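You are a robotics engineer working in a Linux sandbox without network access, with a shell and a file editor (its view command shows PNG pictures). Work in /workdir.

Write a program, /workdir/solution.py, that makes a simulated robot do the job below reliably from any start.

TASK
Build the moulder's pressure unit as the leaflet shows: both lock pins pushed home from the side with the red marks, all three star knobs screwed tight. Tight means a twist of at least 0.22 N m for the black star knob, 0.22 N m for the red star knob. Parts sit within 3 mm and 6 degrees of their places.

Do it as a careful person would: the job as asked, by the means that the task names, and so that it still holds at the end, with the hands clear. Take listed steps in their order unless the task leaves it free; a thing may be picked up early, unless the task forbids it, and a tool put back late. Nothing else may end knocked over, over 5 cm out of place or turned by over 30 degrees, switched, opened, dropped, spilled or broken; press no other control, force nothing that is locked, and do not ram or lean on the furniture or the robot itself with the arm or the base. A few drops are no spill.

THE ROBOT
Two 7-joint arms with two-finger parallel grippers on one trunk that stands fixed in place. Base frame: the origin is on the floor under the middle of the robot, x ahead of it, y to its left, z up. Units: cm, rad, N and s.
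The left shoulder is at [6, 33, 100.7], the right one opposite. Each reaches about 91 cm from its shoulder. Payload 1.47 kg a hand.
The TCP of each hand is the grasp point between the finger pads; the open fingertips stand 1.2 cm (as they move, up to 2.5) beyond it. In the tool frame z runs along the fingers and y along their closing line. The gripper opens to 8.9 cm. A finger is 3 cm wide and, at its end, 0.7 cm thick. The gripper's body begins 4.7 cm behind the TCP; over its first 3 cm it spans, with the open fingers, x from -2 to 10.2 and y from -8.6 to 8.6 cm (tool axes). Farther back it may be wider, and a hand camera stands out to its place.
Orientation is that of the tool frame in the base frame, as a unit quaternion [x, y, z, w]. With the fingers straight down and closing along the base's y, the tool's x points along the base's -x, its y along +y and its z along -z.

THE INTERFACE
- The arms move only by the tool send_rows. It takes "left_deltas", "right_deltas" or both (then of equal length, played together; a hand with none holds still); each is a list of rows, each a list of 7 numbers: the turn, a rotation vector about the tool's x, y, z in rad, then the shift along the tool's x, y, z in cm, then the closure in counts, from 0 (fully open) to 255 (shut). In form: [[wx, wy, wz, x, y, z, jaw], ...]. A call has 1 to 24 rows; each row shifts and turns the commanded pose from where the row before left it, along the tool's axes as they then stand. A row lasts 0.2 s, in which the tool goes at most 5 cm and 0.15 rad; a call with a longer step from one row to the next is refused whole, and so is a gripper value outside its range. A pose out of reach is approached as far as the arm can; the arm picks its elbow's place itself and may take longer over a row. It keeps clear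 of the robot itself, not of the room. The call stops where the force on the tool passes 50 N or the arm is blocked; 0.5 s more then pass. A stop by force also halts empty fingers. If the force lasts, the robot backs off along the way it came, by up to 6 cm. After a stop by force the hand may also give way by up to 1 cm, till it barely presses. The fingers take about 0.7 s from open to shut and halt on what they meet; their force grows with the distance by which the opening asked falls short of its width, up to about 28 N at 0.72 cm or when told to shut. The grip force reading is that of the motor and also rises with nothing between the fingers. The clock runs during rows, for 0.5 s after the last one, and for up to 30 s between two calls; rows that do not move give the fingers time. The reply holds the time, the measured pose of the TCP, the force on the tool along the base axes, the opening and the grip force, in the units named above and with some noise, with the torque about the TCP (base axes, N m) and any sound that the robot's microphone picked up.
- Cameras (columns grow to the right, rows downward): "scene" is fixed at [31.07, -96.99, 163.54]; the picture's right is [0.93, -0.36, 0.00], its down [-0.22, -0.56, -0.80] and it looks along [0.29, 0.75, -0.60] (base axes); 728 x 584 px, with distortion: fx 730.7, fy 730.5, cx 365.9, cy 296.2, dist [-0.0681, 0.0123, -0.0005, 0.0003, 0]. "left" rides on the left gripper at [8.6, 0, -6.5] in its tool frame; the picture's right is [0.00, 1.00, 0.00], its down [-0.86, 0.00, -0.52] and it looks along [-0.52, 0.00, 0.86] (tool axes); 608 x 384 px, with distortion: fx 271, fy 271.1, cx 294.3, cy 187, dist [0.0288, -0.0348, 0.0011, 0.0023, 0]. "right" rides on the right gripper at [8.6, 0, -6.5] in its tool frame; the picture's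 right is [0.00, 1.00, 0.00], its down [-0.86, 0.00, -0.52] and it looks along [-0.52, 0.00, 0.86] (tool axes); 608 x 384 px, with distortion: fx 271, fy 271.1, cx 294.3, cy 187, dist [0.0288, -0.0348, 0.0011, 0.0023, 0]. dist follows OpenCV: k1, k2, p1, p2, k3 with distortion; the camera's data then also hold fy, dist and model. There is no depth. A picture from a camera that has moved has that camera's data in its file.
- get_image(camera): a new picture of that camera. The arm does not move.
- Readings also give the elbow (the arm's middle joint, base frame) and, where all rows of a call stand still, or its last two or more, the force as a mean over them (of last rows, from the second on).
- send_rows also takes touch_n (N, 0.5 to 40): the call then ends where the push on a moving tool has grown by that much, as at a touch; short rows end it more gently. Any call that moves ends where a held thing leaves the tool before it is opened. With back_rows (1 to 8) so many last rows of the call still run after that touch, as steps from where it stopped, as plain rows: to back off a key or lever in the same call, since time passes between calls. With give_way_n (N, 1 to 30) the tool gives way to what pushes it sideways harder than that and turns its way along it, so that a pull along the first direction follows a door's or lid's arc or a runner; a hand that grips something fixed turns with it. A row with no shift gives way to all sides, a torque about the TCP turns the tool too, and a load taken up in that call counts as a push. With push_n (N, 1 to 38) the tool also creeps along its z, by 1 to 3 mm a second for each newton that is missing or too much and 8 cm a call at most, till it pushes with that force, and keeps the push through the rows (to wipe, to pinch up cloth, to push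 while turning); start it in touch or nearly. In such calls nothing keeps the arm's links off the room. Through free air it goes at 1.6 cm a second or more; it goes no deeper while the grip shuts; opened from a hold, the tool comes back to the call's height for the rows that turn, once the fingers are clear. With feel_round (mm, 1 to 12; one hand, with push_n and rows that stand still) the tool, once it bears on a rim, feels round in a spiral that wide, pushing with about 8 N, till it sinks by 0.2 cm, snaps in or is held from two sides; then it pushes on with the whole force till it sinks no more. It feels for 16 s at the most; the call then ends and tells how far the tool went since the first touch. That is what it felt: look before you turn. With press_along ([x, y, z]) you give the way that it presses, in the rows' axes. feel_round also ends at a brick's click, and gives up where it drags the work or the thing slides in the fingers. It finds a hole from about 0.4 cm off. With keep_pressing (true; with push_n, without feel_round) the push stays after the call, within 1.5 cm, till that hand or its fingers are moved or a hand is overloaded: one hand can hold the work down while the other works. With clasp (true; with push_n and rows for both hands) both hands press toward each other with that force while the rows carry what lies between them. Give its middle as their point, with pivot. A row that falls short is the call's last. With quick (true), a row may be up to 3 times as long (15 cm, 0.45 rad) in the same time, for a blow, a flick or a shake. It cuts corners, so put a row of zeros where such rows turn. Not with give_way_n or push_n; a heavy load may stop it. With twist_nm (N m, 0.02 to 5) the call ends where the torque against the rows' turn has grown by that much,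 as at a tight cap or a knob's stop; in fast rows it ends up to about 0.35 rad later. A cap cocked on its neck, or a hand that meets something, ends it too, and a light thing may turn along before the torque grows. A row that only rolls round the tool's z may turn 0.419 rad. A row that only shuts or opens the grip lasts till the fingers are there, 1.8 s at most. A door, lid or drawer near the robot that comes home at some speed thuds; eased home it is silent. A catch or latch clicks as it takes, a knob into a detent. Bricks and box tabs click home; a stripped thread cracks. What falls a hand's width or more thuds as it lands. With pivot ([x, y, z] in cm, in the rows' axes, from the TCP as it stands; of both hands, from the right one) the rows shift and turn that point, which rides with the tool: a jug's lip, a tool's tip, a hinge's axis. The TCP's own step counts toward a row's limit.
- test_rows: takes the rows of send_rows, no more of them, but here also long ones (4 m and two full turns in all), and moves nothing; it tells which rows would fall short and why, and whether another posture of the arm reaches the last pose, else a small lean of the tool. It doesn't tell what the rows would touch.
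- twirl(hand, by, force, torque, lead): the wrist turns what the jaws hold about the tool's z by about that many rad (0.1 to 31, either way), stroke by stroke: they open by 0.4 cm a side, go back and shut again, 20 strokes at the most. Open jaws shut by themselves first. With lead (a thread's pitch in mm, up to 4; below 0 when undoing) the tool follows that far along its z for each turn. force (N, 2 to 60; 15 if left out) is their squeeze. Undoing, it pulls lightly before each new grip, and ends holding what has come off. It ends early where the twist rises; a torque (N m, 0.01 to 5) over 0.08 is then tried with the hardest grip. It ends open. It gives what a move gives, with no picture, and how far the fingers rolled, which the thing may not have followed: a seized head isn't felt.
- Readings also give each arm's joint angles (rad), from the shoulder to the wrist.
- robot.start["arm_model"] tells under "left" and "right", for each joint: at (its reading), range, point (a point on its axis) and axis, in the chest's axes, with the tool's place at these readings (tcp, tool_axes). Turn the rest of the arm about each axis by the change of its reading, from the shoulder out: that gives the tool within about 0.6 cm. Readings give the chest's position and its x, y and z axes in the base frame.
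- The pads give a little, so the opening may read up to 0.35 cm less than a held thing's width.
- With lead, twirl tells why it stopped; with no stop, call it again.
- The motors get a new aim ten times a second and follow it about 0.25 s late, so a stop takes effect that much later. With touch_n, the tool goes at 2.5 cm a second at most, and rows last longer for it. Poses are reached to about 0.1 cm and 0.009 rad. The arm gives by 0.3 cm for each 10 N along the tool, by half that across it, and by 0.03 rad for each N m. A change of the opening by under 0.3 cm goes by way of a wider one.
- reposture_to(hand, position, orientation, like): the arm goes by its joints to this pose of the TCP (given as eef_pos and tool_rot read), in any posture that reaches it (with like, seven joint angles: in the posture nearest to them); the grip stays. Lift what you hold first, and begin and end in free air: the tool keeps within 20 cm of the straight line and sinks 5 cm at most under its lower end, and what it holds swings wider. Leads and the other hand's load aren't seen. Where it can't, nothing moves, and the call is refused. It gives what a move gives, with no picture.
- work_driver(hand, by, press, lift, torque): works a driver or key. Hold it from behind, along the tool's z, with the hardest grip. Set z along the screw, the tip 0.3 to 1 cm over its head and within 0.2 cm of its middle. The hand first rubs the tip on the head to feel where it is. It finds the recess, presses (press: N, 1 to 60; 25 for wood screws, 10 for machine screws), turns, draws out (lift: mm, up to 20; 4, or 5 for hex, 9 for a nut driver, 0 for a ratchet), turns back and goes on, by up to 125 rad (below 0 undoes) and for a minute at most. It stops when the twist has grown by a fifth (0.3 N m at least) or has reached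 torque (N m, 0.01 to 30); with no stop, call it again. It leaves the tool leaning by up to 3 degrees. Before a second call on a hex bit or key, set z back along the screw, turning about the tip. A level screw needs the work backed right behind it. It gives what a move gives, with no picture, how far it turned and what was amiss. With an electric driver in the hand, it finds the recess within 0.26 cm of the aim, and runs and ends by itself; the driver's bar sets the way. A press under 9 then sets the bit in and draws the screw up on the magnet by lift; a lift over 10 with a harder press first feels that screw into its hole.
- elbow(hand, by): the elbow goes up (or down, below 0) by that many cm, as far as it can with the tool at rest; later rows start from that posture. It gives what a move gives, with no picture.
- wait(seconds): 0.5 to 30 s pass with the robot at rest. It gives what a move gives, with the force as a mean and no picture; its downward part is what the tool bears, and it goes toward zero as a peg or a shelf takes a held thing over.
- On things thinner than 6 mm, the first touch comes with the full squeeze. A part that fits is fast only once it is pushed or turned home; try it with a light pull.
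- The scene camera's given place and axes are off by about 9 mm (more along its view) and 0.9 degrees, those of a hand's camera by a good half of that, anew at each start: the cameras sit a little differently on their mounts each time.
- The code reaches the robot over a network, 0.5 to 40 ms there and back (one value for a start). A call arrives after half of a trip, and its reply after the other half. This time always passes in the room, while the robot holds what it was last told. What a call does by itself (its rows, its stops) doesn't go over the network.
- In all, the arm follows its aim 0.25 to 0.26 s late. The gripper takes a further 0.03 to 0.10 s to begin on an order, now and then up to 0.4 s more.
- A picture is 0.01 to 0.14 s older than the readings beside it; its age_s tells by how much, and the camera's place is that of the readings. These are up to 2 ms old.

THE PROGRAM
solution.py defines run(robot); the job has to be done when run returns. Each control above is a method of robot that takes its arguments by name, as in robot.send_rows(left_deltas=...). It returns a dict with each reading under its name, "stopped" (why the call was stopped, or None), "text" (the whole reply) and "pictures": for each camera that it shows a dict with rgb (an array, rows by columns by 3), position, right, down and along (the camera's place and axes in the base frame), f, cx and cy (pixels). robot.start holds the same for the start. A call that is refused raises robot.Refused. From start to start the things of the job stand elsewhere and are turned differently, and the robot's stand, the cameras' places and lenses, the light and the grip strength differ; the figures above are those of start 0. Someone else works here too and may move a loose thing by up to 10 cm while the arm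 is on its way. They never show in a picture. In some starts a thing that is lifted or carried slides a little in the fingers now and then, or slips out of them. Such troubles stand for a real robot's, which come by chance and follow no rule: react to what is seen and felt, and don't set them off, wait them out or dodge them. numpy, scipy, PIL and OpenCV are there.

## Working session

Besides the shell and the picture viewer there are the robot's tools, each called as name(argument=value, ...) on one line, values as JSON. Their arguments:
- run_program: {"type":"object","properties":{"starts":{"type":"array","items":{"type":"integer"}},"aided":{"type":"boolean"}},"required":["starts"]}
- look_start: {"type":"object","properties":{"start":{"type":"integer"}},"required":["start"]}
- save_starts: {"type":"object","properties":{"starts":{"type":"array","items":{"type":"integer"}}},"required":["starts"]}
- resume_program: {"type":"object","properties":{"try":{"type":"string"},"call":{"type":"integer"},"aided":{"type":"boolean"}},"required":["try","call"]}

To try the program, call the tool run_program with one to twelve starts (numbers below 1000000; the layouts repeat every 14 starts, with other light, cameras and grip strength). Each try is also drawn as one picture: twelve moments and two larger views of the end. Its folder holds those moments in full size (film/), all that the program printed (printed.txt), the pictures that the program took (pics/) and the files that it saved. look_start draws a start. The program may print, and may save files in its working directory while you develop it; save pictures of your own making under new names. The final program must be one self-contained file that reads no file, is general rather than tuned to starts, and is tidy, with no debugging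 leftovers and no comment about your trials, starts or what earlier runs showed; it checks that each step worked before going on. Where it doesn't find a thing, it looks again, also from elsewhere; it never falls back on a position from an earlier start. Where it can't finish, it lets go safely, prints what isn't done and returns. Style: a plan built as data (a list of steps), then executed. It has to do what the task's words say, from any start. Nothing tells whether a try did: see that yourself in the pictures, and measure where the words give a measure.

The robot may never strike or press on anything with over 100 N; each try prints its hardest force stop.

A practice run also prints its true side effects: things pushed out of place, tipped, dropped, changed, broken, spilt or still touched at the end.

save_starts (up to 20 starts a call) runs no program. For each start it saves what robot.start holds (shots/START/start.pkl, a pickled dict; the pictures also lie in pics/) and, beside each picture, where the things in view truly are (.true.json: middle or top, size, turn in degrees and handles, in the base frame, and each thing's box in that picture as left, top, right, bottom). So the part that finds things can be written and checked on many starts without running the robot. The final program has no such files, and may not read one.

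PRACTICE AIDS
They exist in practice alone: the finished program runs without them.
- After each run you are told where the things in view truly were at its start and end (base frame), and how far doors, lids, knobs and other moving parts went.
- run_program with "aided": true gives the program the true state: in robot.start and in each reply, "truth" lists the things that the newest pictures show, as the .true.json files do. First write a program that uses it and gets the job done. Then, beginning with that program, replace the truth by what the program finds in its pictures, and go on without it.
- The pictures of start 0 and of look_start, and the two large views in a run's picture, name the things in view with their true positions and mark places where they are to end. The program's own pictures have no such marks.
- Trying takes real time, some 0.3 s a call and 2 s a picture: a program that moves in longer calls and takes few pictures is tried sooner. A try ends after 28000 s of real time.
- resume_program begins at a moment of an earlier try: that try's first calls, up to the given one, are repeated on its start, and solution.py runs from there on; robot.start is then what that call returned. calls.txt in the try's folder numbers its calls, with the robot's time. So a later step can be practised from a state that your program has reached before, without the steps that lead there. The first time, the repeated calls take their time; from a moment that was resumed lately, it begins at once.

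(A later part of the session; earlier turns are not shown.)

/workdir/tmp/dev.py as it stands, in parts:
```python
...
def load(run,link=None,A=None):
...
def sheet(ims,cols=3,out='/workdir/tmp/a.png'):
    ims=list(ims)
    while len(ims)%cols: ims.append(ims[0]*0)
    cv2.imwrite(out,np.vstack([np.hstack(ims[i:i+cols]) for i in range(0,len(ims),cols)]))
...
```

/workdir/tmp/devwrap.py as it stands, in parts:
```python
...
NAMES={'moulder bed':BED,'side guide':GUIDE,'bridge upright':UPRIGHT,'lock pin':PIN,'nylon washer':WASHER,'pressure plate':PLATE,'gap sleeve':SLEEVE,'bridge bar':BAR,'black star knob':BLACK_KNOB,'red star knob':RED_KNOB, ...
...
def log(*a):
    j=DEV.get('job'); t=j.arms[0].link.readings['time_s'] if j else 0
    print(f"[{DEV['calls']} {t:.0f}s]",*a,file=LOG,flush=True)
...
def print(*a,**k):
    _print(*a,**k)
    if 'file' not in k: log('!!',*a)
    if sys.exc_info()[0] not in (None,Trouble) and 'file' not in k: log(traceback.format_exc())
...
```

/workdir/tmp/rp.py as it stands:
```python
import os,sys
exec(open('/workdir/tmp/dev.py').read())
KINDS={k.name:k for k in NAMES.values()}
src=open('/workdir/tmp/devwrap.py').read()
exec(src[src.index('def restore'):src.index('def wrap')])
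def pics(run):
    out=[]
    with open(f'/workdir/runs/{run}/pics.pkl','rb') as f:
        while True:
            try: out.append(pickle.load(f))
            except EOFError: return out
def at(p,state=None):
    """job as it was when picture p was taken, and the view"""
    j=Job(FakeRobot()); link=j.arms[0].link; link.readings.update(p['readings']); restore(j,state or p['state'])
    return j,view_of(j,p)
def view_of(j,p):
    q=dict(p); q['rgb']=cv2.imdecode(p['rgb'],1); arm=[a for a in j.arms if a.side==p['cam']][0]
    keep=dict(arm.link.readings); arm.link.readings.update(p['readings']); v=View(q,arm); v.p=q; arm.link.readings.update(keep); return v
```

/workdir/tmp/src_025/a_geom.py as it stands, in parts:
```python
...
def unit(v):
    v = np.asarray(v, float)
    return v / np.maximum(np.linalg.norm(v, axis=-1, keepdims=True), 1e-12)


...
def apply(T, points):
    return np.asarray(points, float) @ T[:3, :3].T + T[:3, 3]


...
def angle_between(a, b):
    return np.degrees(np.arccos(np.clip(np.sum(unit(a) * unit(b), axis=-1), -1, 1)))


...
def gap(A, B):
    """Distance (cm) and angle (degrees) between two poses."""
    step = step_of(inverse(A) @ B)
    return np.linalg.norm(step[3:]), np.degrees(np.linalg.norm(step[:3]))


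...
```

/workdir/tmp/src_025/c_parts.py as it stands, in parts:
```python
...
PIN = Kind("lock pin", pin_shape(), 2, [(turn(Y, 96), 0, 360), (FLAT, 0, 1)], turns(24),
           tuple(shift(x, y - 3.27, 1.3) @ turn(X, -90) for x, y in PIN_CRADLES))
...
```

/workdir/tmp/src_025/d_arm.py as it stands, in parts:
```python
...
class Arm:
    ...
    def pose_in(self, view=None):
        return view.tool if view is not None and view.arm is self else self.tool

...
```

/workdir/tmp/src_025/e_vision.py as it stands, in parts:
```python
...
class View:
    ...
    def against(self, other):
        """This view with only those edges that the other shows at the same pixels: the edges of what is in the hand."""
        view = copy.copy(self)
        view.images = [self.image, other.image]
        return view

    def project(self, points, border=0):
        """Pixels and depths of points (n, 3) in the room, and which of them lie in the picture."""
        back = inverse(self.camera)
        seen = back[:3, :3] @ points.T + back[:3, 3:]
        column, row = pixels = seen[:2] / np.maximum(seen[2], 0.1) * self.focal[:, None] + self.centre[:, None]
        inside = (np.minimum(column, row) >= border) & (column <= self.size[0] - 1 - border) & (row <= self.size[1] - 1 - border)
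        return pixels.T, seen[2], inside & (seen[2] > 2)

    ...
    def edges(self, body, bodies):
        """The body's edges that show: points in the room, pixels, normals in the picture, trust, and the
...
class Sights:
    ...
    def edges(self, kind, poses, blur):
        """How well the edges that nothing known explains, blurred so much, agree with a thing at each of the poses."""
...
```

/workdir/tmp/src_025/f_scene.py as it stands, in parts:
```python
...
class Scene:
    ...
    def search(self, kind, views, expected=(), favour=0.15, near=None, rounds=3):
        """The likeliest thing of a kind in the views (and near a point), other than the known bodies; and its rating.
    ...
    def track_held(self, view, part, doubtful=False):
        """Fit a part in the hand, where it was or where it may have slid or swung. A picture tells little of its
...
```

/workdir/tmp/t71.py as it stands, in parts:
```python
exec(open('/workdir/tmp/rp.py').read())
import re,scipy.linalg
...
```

View /workdir/tmp/a.png

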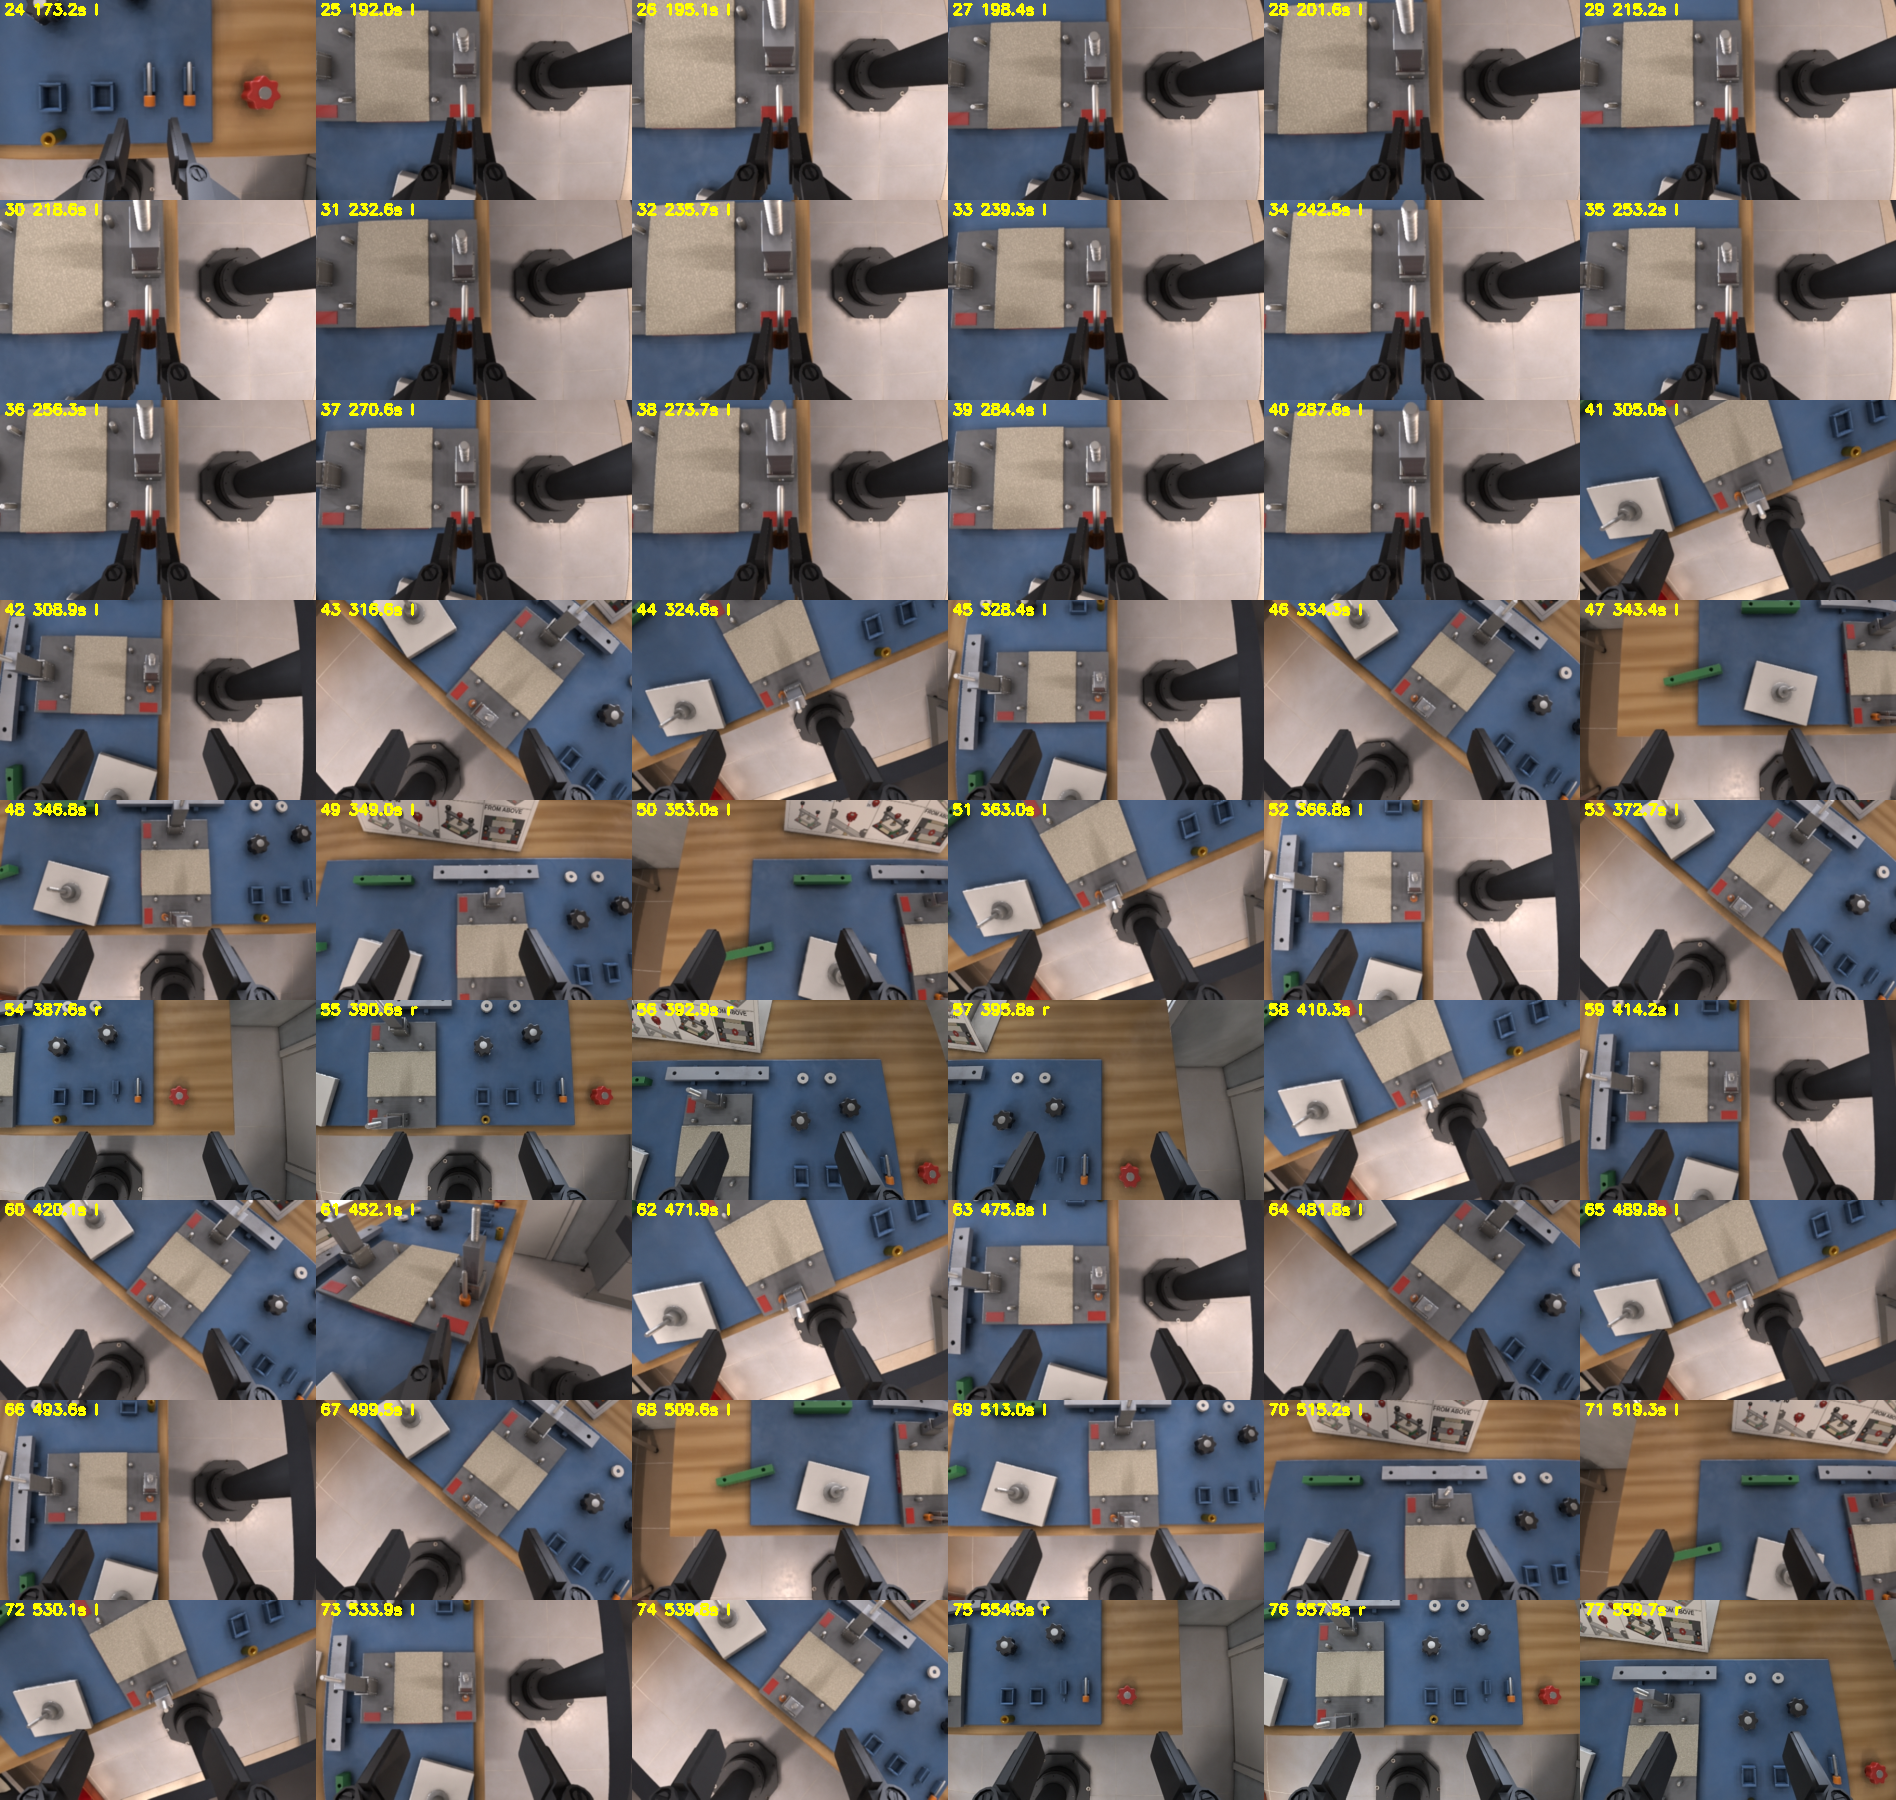

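```bash
cd /workdir; cat > tmp/zoom.py <<'E'
import glob,sys,cv2,numpy as np
run=sys.argv[1]; x0,x1,y0,y1,s=eval(sys.argv[3])
fs=sorted([f for f in glob.glob(f'/workdir/runs/{run}/pics/*.png') if 'scene' not in f],key=lambda f:int(f.split('/')[-1].split('_')[0]))[2:]
ims=[]
for k in eval(sys.argv[2]):
    im=cv2.resize(cv2.imread(fs[k])[y0:y1,x0:x1],None,fx=s,fy=s,interpolation=cv2.INTER_CUBIC); cv2.putText(im,str(k),(4,14),0,.5,(0,255,255),2); ims.append(im)
cv2.imwrite('/workdir/tmp/a.png',np.hstack(ims))
E
python tmp/zoom.py 025_start501 '[26,28,30,32,34,36,38,40]' '(250,325,60,320,3)'; sed -n 118,215p runs/025_start501/calls.txt | awk '{printf "%s:%s:%s ",$1,$2,substr($4,1,4)}'; ls runs/025_start501/pics | sed -n 55,62p; cat runs/025_start501/pics/$(ls runs/025_start501/pics | grep json | sed -n 30p)
```

```text
118:185.1:repo 119:186.5:repo 120:188.0:repo 121:191.0:send 122:192.0:wait 123:192.0:get_ 124:194.1:send 125:195.1:wait 126:195.1:get_ 127:197.4:send 128:198.4:wait 129:198.4:get_ 130:200.6:send 131:201.6:wait 132:201.6:get_ 133:203.2:send 134:204.9:send 135:206.6:send 136:207.9:send 137:210.5:send 138:211.3:repo 139:214.2:send 140:215.2:wait 141:215.2:get_ 142:217.5:send 143:218.5:wait 144:218.6:get_ 145:220.2:send 146:221.8:send 147:224.0:send 148:225.1:send 149:227.7:send 150:228.5:repo 151:231.6:send 152:232.6:wait 153:232.6:get_ 154:234.7:send 155:235.7:wait 156:235.7:get_ 157:238.3:send 158:239.3:wait 159:239.3:get_ 160:241.4:send 161:242.5:wait 162:242.5:get_ 163:244.1:send 164:245.9:send 165:247.8:send 166:249.3:send 167:252.2:send 168:253.2:wait 169:253.2:get_ 170:255.3:send 171:256.3:wait 172:256.3:get_ 173:258.5:send 174:260.0:send 175:261.9:send 176:263.2:send 177:265.9:send 178:266.7:repo 179:269.6:send 180:270.6:wait 181:270.6:get_ 182:272.7:send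 183:273.7:wait 184:273.7:get_ 185:275.3:send 186:277.3:send 187:279.0:send 188:280.5:send 189:283.4:send 190:284.4:wait 191:284.4:get_ 192:286.5:send 193:287.6:wait 194:287.6:get_ 195:289.1:send 196:291.2:send 197:293.1:send 198:295.4:send 199:296.9:wait 200:297.8:send 201:299.5:send 202:300.8:send 203:303.9:repo 204:305.0:wait 205:305.0:get_ 206:307.8:repo 207:308.9:wait 208:308.9:get_ 209:313.8:repo 210:315.5:send 211:316.5:wait 212:316.6:get_ 213:323.5:repo 214:324.6:wait 215:324.6:get_ 1051_left.json
1051_left.png
1057_left.json
1057_left.png
114_left.json
114_left.png
117_left.json
117_left.png
{"position": [80.03, 8.66, 102.23], "right": [0.0136, -0.9999, 0.0005], "down": [-0.9815, -0.0133, 0.1907], "along": [-0.1907, -0.0031, -0.9816], "f": 271.0, "cx": 294.3, "cy": 187.0, "fy": 271.1, "dist": [0.0288, -0.0348, 0.0011, 0.0023, 0], "model": "radial", "age_s": 0.1}
```

View /workdir/tmp/a.png

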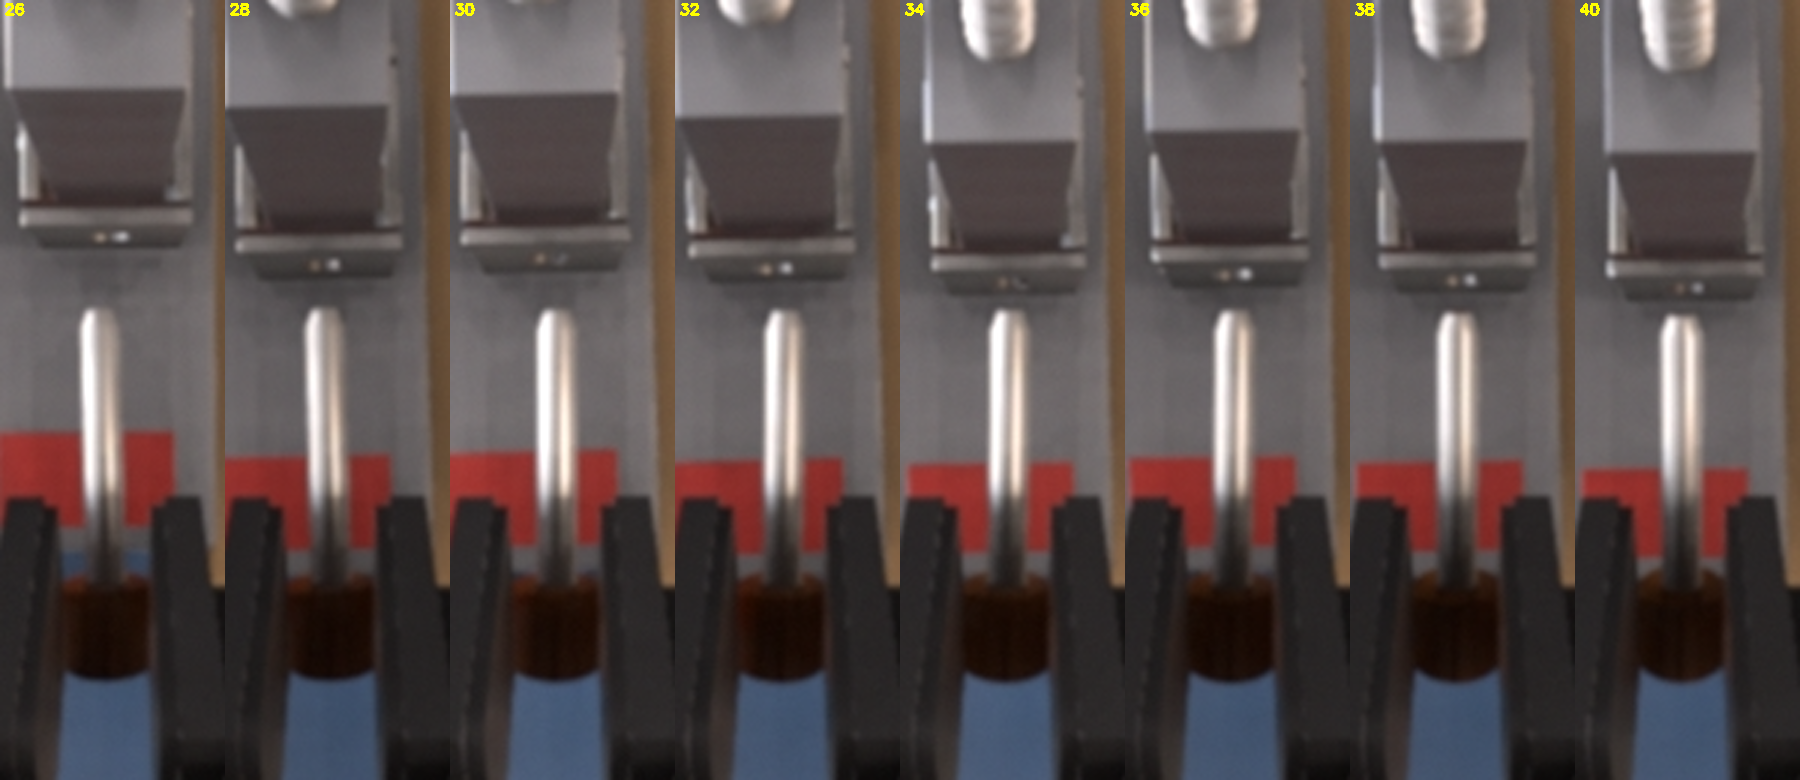

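```bash
cd /workdir; python - <<'E'
import glob,re,collections
tot=collections.Counter(); bad=collections.Counter()
for f in sorted(glob.glob('runs/02[024]*/log.txt')+glob.glob('runs/019*/log.txt')):
    step=None; n=0
    for l in open(f):
        m=re.search(r'== (\d+) (.*) real',l)
        if m: step=re.sub(r' \d$','',m[2])
        if 'press_in True' in l:
            tot[step]+=1
            if n: bad[step]+=1; print(f.split('/')[1],step,n)
            n=0
        if 'press_in False' in l: n+=1
print(tot,bad)
E
grep -h -A14 "== [45] " runs/02[24]*/log.txt | grep held | cut -c1-120 | sed 's/^[^h]*//' | awk '{print}' | head -70
```

```text
019_start22 put on side guide 1
019_start22 put on side guide 3
019_start22 screw on black star knob 1
019_start22 screw on black star knob 1
019_start32 stand upright 10
019_start39 screw on black star knob 1
019_start40 stand upright 3
019_start40 screw on black star knob 1
019_start44 stand upright 23
020_start100 put on side guide 1
020_start101 stand upright 1
020_start103 put on side guide 1
020_start104 push in lock pin 1
020_start104 lay in the pressure plate 1
020_start105 put on washer 1
020_start105 screw on black star knob 1
020_start106 stand upright 1
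020_start106 stand upright 1
020_start106 screw on black star knob 1
020_start107 stand upright 3
020_start108 stand upright 2
020_start108 screw on the red star knob 3
020_start109 stand upright 1
020_start109 stand upright 1
020_start109 screw on black star knob 3
020_start110 stand upright 1
020_start110 put on side guide 1
022_start300 put on the bridge bar 1
022_start301 stand upright 2
022_start301 screw on black star knob 1
022_start301 screw on the red star knob 1
022_start302 push in lock pin 4
022_start304 put on side guide 1
022_start307 stand upright 1
022_start307 stand upright 1
022_start307 put on side guide 1
022_start308 screw on black star knob 1
022_start309 put on washer 1
022_start309 screw on black star knob 1
022_start311 stand upright 1
022_start311 put on side guide 1
022_start311 screw on black star knob 5
022_start313 push in lock pin 3
022_start313 screw on black star knob 1
024_start400 stand upright 3
024_start400 put on the bridge bar 1
024_start400 screw on the red star knob 3
024_start402 stand upright 1
024_start402 push in lock pin 1
024_start402 put on the bridge bar 4
024_start402 put on washer 1
024_start403 put on side guide 14
024_start404 stand upright 1
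024_start405 stand upright 3
024_start405 push in lock pin 1
024_start405 screw on black star knob 1
024_start406 stand upright 1
024_start406 stand upright 1
024_start406 lay in the pressure plate 1
024_start408 screw on black star knob 3
024_start408 screw on black star knob 1
024_start409 push in lock pin 1
024_start409 put on side guide 4
024_start409 lay in the pressure plate 1
024_start410 stand upright 5
Counter({'stand upright': 84, 'push in lock pin': 83, 'put on side guide': 82, 'screw on black star knob': 77, 'put on washer': 70, 'put on the gap sleeve': 39, 'screw on the red star knob': 39, 'lay in the pressure plate': 38, 'put on the bridge bar': 37}) Counter({'stand upright': 22, 'screw on black star knob': 15, 'put on side guide': 10, 'push in lock pin': 6, 'lay in the pressure plate': 3, 'put on washer': 3, 'screw on the red star knob': 3, 'put on the bridge bar': 3})
held #25 0.66 d[-0.01 -0.01 -0.01] r[ 0.2  0.1 -0.3] err[ 0.03 -0.03  0.06] t90/90 open 1.4
held #31 0.65 d[-0.03 -0.   -0.02] r[ 0.1  0.1 -0.1] err[ 0.02 -0.02  0.09] t90/90 open 1.36
held #32 0.76 d[ 0.04 -0.09 -0.  ] r[ 0.9  2.4 -1.5] err[0.03 0.06 0.03] t88/90 open 1.39
held #34 0.74 d[-0.    0.01  0.01] r[ 0.   0.  -0.1] err[-0.01  0.07  0.08] t90/88 open 1.39
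held #40 0.75 d[-0.04 -0.02 -0.03] r[ 0.  0. -0.] err[-0.06  0.06 -0.01] t90/90 open 1.36
held #26 0.62 d[-0.02 -0.02 -0.01] r[ 0.   0.1 -0.3] err[-0.09  0.04 -0.01] t90/90 open 1.44
held #32 0.76 d[ 0.09  0.01 -0.07] r[ 0.   5.  -0.2] err[-0.07 -0.08  0.2 ] t85/92 open 1.34
held #34 0.77 d[-0.01  0.   -0.  ] r[-0.  0.  0.] err[-0.05 -0.06  0.17] t90/87 open 1.34
held #26 0.72 d[-0.04  0.01 -0.04] r[-0.2  0.1  0.3] err[-0.08  0.03  0.04] t90/90 open 1.41
held #32 0.74 d[-0.01 -0.01 -0.01] r[ 0.   0.2 -0.1] err[-0.02  0.04  0.03] t90/90 open 1.41
held #25 0.78 d[-0.   -0.02  0.  ] r[ 0.5  2.1 -0.9] err[-0.    0.05  0.07] t88/90 open 1.4
held #27 0.78 d[-0.01  0.    0.01] r[ 0.  0. -0.] err[-0.07  0.04 -0.02] t90/88 open 1.4
held #33 0.66 d[-0.04  0.   -0.02] r[ 0.9  2.3 -1.4] err[-0.01 -0.05  0.09] t87/90 open 1.38
held #35 0.66 d[-0.    0.    0.01] r[ 0.   0.  -0.1] err[-0.08  0.01  0.02] t90/87 open 1.38
held #26 0.80 d[ 0.   -0.    0.04] r[ 0.7 -1.9 -1.2] err[0.01 0.07 0.04] t92/90 open 1.37
held #28 0.80 d[ 0.01  0.   -0.  ] r[ 0.  0. -0.] err[-0.06  0.01  0.12] t90/92 open 1.37
held #34 0.82 d[ 0.02 -0.    0.01] r[ 0.3 -0.2 -0.4] err[-0.06  0.06  0.05] t90/90 open 1.41
held #26 0.80 d[-0.2   0.01  0.42] r[-0.   1.2  0.2] err[-0.19 -0.08 -0.28] t89/92 open 1.38
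held #28 0.85 d[ 0.    0.   -0.01] r[-0.   0.2  0.1] err[-0.25 -0.02 -0.27] t90/91 open 1.38
held #34 0.78 d[0.02 0.02 0.02] r[-0.1  0.1  0.2] err[0.04 0.   0.07] t90/90 open 1.34
held #34 0.72 d[-0.03 -0.   -0.03] r[ 0.   0.2 -0. ] err[0.03 0.   0.04] t90/90 open 1.38
held #40 0.74 d[-0.04 -0.01 -0.13] r[ 0.1  3.8 -0.5] err[-0.04  0.02 -0.04] t86/92 open 1.42
held #42 0.73 d[ 0. -0.  0.] r[ 0.   0.1 -0. ] err[-0.05  0.05 -0.02] t90/89 open 1.42
held #26 0.65 d[-0.   -0.02  0.02] r[-0.   0.1  0.1] err[-0.    0.05 -0.09] t90/90 open 1.42
held #33 0.78 d[-0.21 -0.04  0.34] r[ 0.  -0.9  0.3] err[-0.13  0.15 -0.15] t89/91 open 1.38
held #35 0.77 d[-0. -0. -0.] r[ 0.  -0.1  0. ] err[-0.2   0.13 -0.12] t90/90 open 1.38
held #28 0.62 d[0.05 0.01 0.03] r[-0.   0.2  0.1] err[ 0.01 -0.02  0.02] t90/92 open 1.4
held #34 0.75 d[-0.02 -0.01 -0.02] r[ 0.1  0.1 -0.2] err[0.   0.01 0.04] t90/90 open 1.39
held #32 0.58 d[ 0.01 -0.02  0.01] r[ 0.   0.  -0.1] err[ 0.01 -0.11  0.1 ] t90/90 open 1.38
held #38 0.81 d[ 0.04 -0.04  0.03] r[ 0.3  0.  -0.3] err[-0.06  0.09  0.06] t90/91 open 1.36
held #26 0.49 d[-0.03  0.02 -0.03] r[ 0.  -0.1 -0.2] err[-0.04  0.11  0.02] t90/91 open 1.39
held #33 0.83 d[-0.06 -0.05  0.05] r[ 0.9 -2.1 -1.6] err[-0.06  0.05 -0.05] t92/91 open 1.38
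held #35 0.82 d[-0.  0.  0.] r[-0.  -0.1  0. ] err[-0.01  0.03 -0.02] t90/92 open 1.38
held #44 0.49 d[-0.04  0.04 -0.01] r[ 0.2  1.3 -1. ] err[-0.03 -0.07 -0.12] t95/87 open 0.59
held #26 0.76 d[0. 0. 0.] r[ 0.   0.2 -0.1] err[-0.02  0.01  0.03] t90/90 open 1.37
held #32 0.70 d[0.05 0.03 0.04] r[-0.   0.1  0.1] err[ 0.08 -0.05  0.15] t90/91 open 1.39
held #27 0.71 d[-0.33  0.05  0.33] r[ 0.1  0.9 -0.4] err[-0.32  0.02 -0.42] t89/91 open 1.4
held #29 0.73 d[ 0.    0.01 -0.01] r[ 0.   0.1 -0.1] err[-0.26  0.02 -0.4 ] t90/90 open 1.4
held #38 0.64 d[-0.02 -0.01 -0.01] r[ 0.1 -0.1 -0.2] err[0.04 0.06 0.08] t90/91 open 1.42
held #28 0.66 d[-0.03 -0.01 -0.03] r[ 0.1  0.1 -0.2] err[-0.    0.02  0.05] t90/90 open 1.39
held #34 0.73 d[0.03 0.05 0.02] r[-0.3  0.1  0.5] err[-0.02 -0.04 -0.03] t90/90 open 1.39
held #37 0.76 d[ 0.12  0.04 -0.03] r[-0.7  2.7  1.1] err[-0.02  0.    0.15] t87/91 open 1.34
held #39 0.73 d[ 0. -0. -0.] r[ 0.   0.1 -0.1] err[ 0.02 -0.01  0.19] t90/88 open 1.34
held #47 0.78 d[-0.03 -0.02 -0.03] r[ 0.1  0.1 -0.1] err[-0.02 -0.    0.05] t90/90 open 1.42
held #30 0.75 d[-0.   -0.02  0.01] r[ 0.  -0.1  0.5] err[-0.01 -0.03 -0.09] t90/91 open 1.41
held #40 0.72 d[-0.19 -0.03  0.38] r[ 0.  -0.3  0.6] err[-0.17  0.15 -0.22] t89/91 open 1.37
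held #42 0.71 d[-0.   -0.    0.01] r[-0.   0.1  0.1] err[-0.16  0.04 -0.18] t90/90 open 1.37
held #26 0.68 d[0.03 0.02 0.02] r[-0.1  0.1  0.2] err[-0.03 -0.04 -0.04] t90/90 open 1.39
held #30 0.83 d[-0.1  -0.03  0.04] r[ 0.8 -3.6 -1. ] err[-0.01  0.04 -0.12] t94/90 open 1.37
held #32 0.83 d[0. 0. 0.] r[ 0. -0. -0.] err[-0.03  0.07 -0.14] t90/94 open 1.37
held #41 0.85 d[-0.03 -0.02 -0.05] r[ 0.5 -2.1 -0.5] err[-0.03  0.05  0.04] t92/91 open 1.38
held #51 0.69 d[-0.37 -0.01  0.37] r[ 0.3  1.3 -0.5] err[-0.19  0.01 -0.41] t89/89 open 1.43
held #53 0.70 d[ 0.01  0.02 -0.01] r[ 0.1  0.2 -0.1] err[-0.16 -0.06 -0.36] t90/88 open 1.43
held #59 0.68 d[-0.02  0.02 -0.02] r[ 0.1  0.1 -0.1] err[-0.03 -0.07 -0.04] t90/91 open 1.41
held #30 0.53 d[-0.09  0.02 -0.1 ] r[-0.  -0.1 -0.2] err[-0.03 -0.14 -0.04] t90/89 open 1.36
```

```bash
cd /workdir; export OMP_NUM_THREADS=1 OPENBLAS_NUM_THREADS=1; cat > tmp/t73.py <<'E'
# collect the first held-picture pairs of each carry
exec(open('/workdir/tmp/rp.py').read())
import re
out=[]
for f in sorted(glob.glob('/workdir/runs/02[024]*/log.txt')):
    run=f.split('/')[-2]
    if not os.path.exists(f'/workdir/runs/{run}/pics.pkl'): continue
    P=pics(run); first=False; L=open(f).read().splitlines()
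    for i,l in enumerate(L):
        if ' picked' in l: first=True
        m=re.search(r'held #(\d+)',l)
        if m:
            n=int(m[1]); nxt=next((x for x in L[i+1:] if 'held' in x or 'press_in' in x or '!!' in x),'')
            if n<len(P): out.append(dict(run=run,n=n,first=first,a=P[n-1],b=P[n],line=l,next=nxt))
            first=False
pickle.dump(out,open('/workdir/tmp/held.pkl','wb')); print(len(out))
E
python tmp/t73.py; ls -la tmp/held.pkl; cat > tmp/t74.py <<'E'
exec(open('/workdir/tmp/rp.py').read())
H=pickle.load(open('/workdir/tmp/held.pkl','rb')); ims=[]
for h in H:
    j,v=at(h['b']); part=v.arm.held
    if part.kind is PIN and h['first'] and abs(v.arm.opening-1.4)<.2:
        u=v.project(apply(part.pose_in(v),PIN.shape.middle)[None])[0][0].astype(int); s=4
        im=cv2.resize(v.image[...,::-1].clip(0,255).astype(np.uint8),None,fx=s,fy=s,interpolation=cv2.INTER_CUBIC)
        for q in v.edges(part,j.scene.bodies)[1]: cv2.circle(im,tuple(np.round(((q+.5)*s-.5)*16).astype(int)),16,(0,255,0),-1,cv2.LINE_AA,4)
        im=im[(u[1]-72)*s:(u[1]+72)*s,(u[0]-22)*s:(u[0]+22)*s].copy(); cv2.putText(im,h['run'][-3:]+' %d'%h['n'],(2,14),0,.5,(0,255,255),1); ims.append(im)
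print(len(ims)); sheet([im for im in ims if im.shape==ims[0].shape][::2][:30],10)
E
python tmp/t74.py
```

```text
632
-rw-r--r-- 1 agent agent 400246247 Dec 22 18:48 tmp/held.pkl
67
```

View /workdir/tmp/a.png

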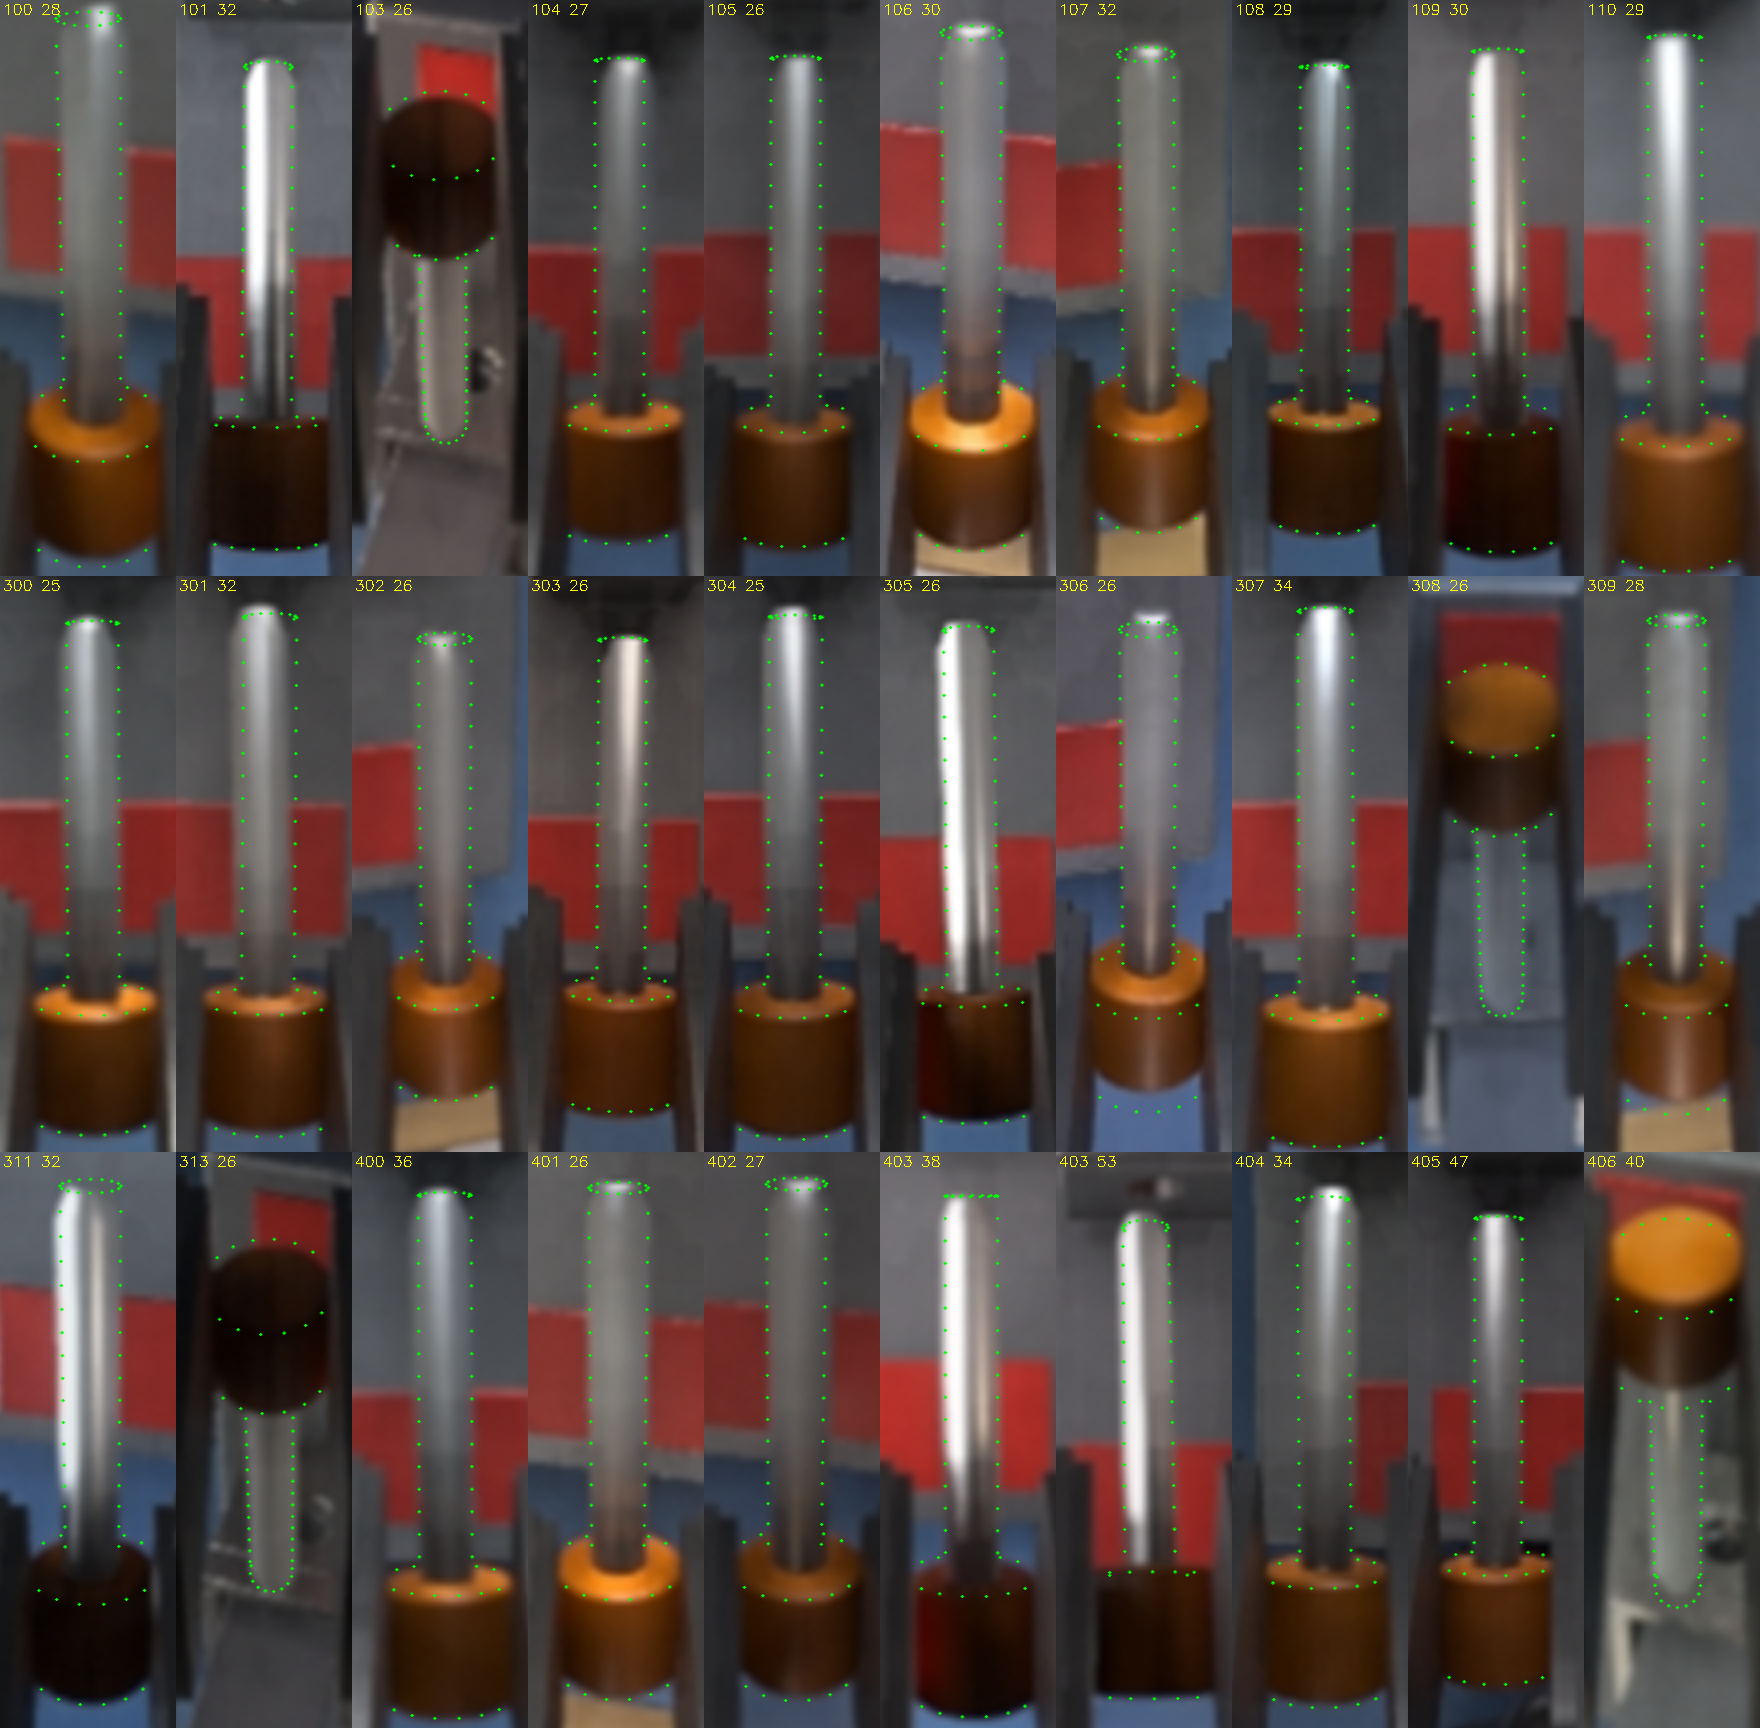

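```bash
cd /workdir; export OMP_NUM_THREADS=1 OPENBLAS_NUM_THREADS=1; cat > tmp/t75.py <<'E'
exec(open('/workdir/tmp/rp.py').read())
H=pickle.load(open('/workdir/tmp/held.pkl','rb'))
def herr(part,v,truth):
    T=part.pose_in(v); c=apply(T,part.kind.shape.middle); ts=[t for t in truth if NAMES.get(t['name']) is part.kind]
    if not ts: return None
    t=min(ts,key=lambda t:np.linalg.norm(t['centre']-c)); e=c-t['centre']
    if np.linalg.norm(e)>3: return None
    if part.kind is PIN:
        side=unit(np.cross(T[:3,2],Z)); dyaw=(np.degrees(np.arctan2(*T[1::-1,2]))-t['yaw']+45)%90-45
        return np.array([e[2]+2.7*(T[2,2]+np.cos(np.radians(t['tilt']))),e@side-2.7*np.radians(dyaw)])
    tl=angle_between(T[:3,2],Z); return np.array([np.linalg.norm(e[:2]),abs(min(tl,180-tl)-min(t['tilt'],180-t['tilt']))])
def cases(kinds=None,first=True):
    for h in H:
        if h['first']==first or first is None:
            name=[b for b in h['b']['state']['bodies'] if b[2]==h['b']['cam']]
            if name and (kinds is None or KINDS[name[0][0]] in kinds):
                j,v=at(h['b']); part=v.arm.held
                if herr(part,v,h['b']['truth']) is not None: yield h,j,v.against(view_of(j,h['a'])),part
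if __name__=='__main__':
  R={}
  for h,j,v,part in cases():
    e0=herr(part,v,h['b']['truth']); b=part.local; s=j.scene.track_held(v,part); e1=herr(part,v,h['b']['truth'])
    if e1 is not None: R.setdefault(part.kind.name,[]).append((*e0,*e1,s,*gap(b,part.local),int(h['run'][-3:]),h['n'],'False' in h['next']))
  pickle.dump(R,open('/workdir/tmp/heldres.pkl','wb'))
  for k,r in R.items():
    r=np.array(r); print(k,len(r),'prior',np.percentile(np.abs(r[:,:2]),[50,80,95],axis=0).T.ravel(),'fitted',np.percentile(np.abs(r[:,2:4]),[50,80,95],axis=0).T.ravel())
  r=np.array(R['lock pin']); print(r[(np.abs(r[:,:4])>.2).any(1)])
E
python tmp/t75.py
```

```text
upright 68 prior [0.06 0.09 0.13 0.63 0.88 0.96] fitted [0.08 0.13 0.17 0.37 0.64 0.86]
lock pin 68 prior [0.04 0.1  0.18 0.05 0.09 0.14] fitted [0.07 0.18 0.33 0.04 0.09 0.14]
side guide 71 prior [0.05 0.08 0.12 0.64 0.95 2.84] fitted [0.06 0.11 0.12 0.57 1.12 3.09]
pressure plate 32 prior [0.05 0.08 0.09 0.35 0.8  0.92] fitted [0.08 0.11 0.11 0.33 0.49 0.63]
gap sleeve 33 prior [0.05 0.07 0.1  0.64 0.87 2.49] fitted [0.05 0.09 0.12 0.45 0.69 0.92]
bridge bar 31 prior [0.05 0.07 0.09 0.93 2.67 3.81] fitted [0.06 0.09 0.11 0.76 1.87 3.12]
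washer 59 prior [0.04 0.08 0.14 0.83 1.73 3.95] fitted [0.05 0.08 0.09 0.79 1.89 5.22]
black star knob 65 prior [0.09 0.13 0.16 0.75 0.9  1.52] fitted [0.1  0.14 0.16 0.5  0.77 1.93]
red star knob 32 prior [0.09 0.12 0.16 0.75 0.87 3.16] fitted [0.09 0.12 0.18 0.48 0.73 1.84]
[[  0.08  -0.03  -0.29  -0.14   0.75   0.48   0.38 100.    28.     0.  ]
 [  0.05  -0.01  -0.36   0.04   0.68   0.58   1.75 104.    27.     0.  ]
 [ -0.02   0.02  -0.21  -0.01   0.77   0.15   3.46 109.    36.     0.  ]
 [  0.01   0.09   0.32   0.17   0.76   0.17   4.96 302.    32.     0.  ]
 [  0.1    0.12   0.21   0.05   0.66   0.14   2.91 304.    33.     0.  ]
 [  0.04  -0.04  -0.33   0.08   0.8    0.52   1.25 306.    26.     0.  ]
 [ -0.26  -0.05   0.04  -0.     0.74   0.08   3.85 307.    40.     0.  ]
 [ -0.02   0.22   0.01   0.16   0.81   0.05   0.42 311.    38.     0.  ]
 [ -0.28  -0.43  -0.21  -0.44   0.49   0.11   1.62 400.    44.     0.  ]
 [ -0.08   0.04  -0.42  -0.02   0.71   0.51   1.01 402.    27.     0.  ]
 [ -0.08  -0.06  -0.44  -0.02   0.78   0.06   3.65 403.    48.     0.  ]
 [  0.02  -0.11   0.24  -0.01   0.76   0.1    3.02 405.    37.     0.  ]
 [  0.11  -0.    -0.23   0.15   0.72   0.44   0.71 406.    40.     0.  ]
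 [ -0.03   0.11  -0.3    0.01   0.83   0.09   3.84 409.    30.     0.  ]
 [  0.12   0.08  -0.32   0.04   0.69   0.59   1.42 410.    51.     0.  ]
 [  0.36   0.08  -0.11  -0.11   0.71   0.04   5.39 411.    41.     0.  ]]
```

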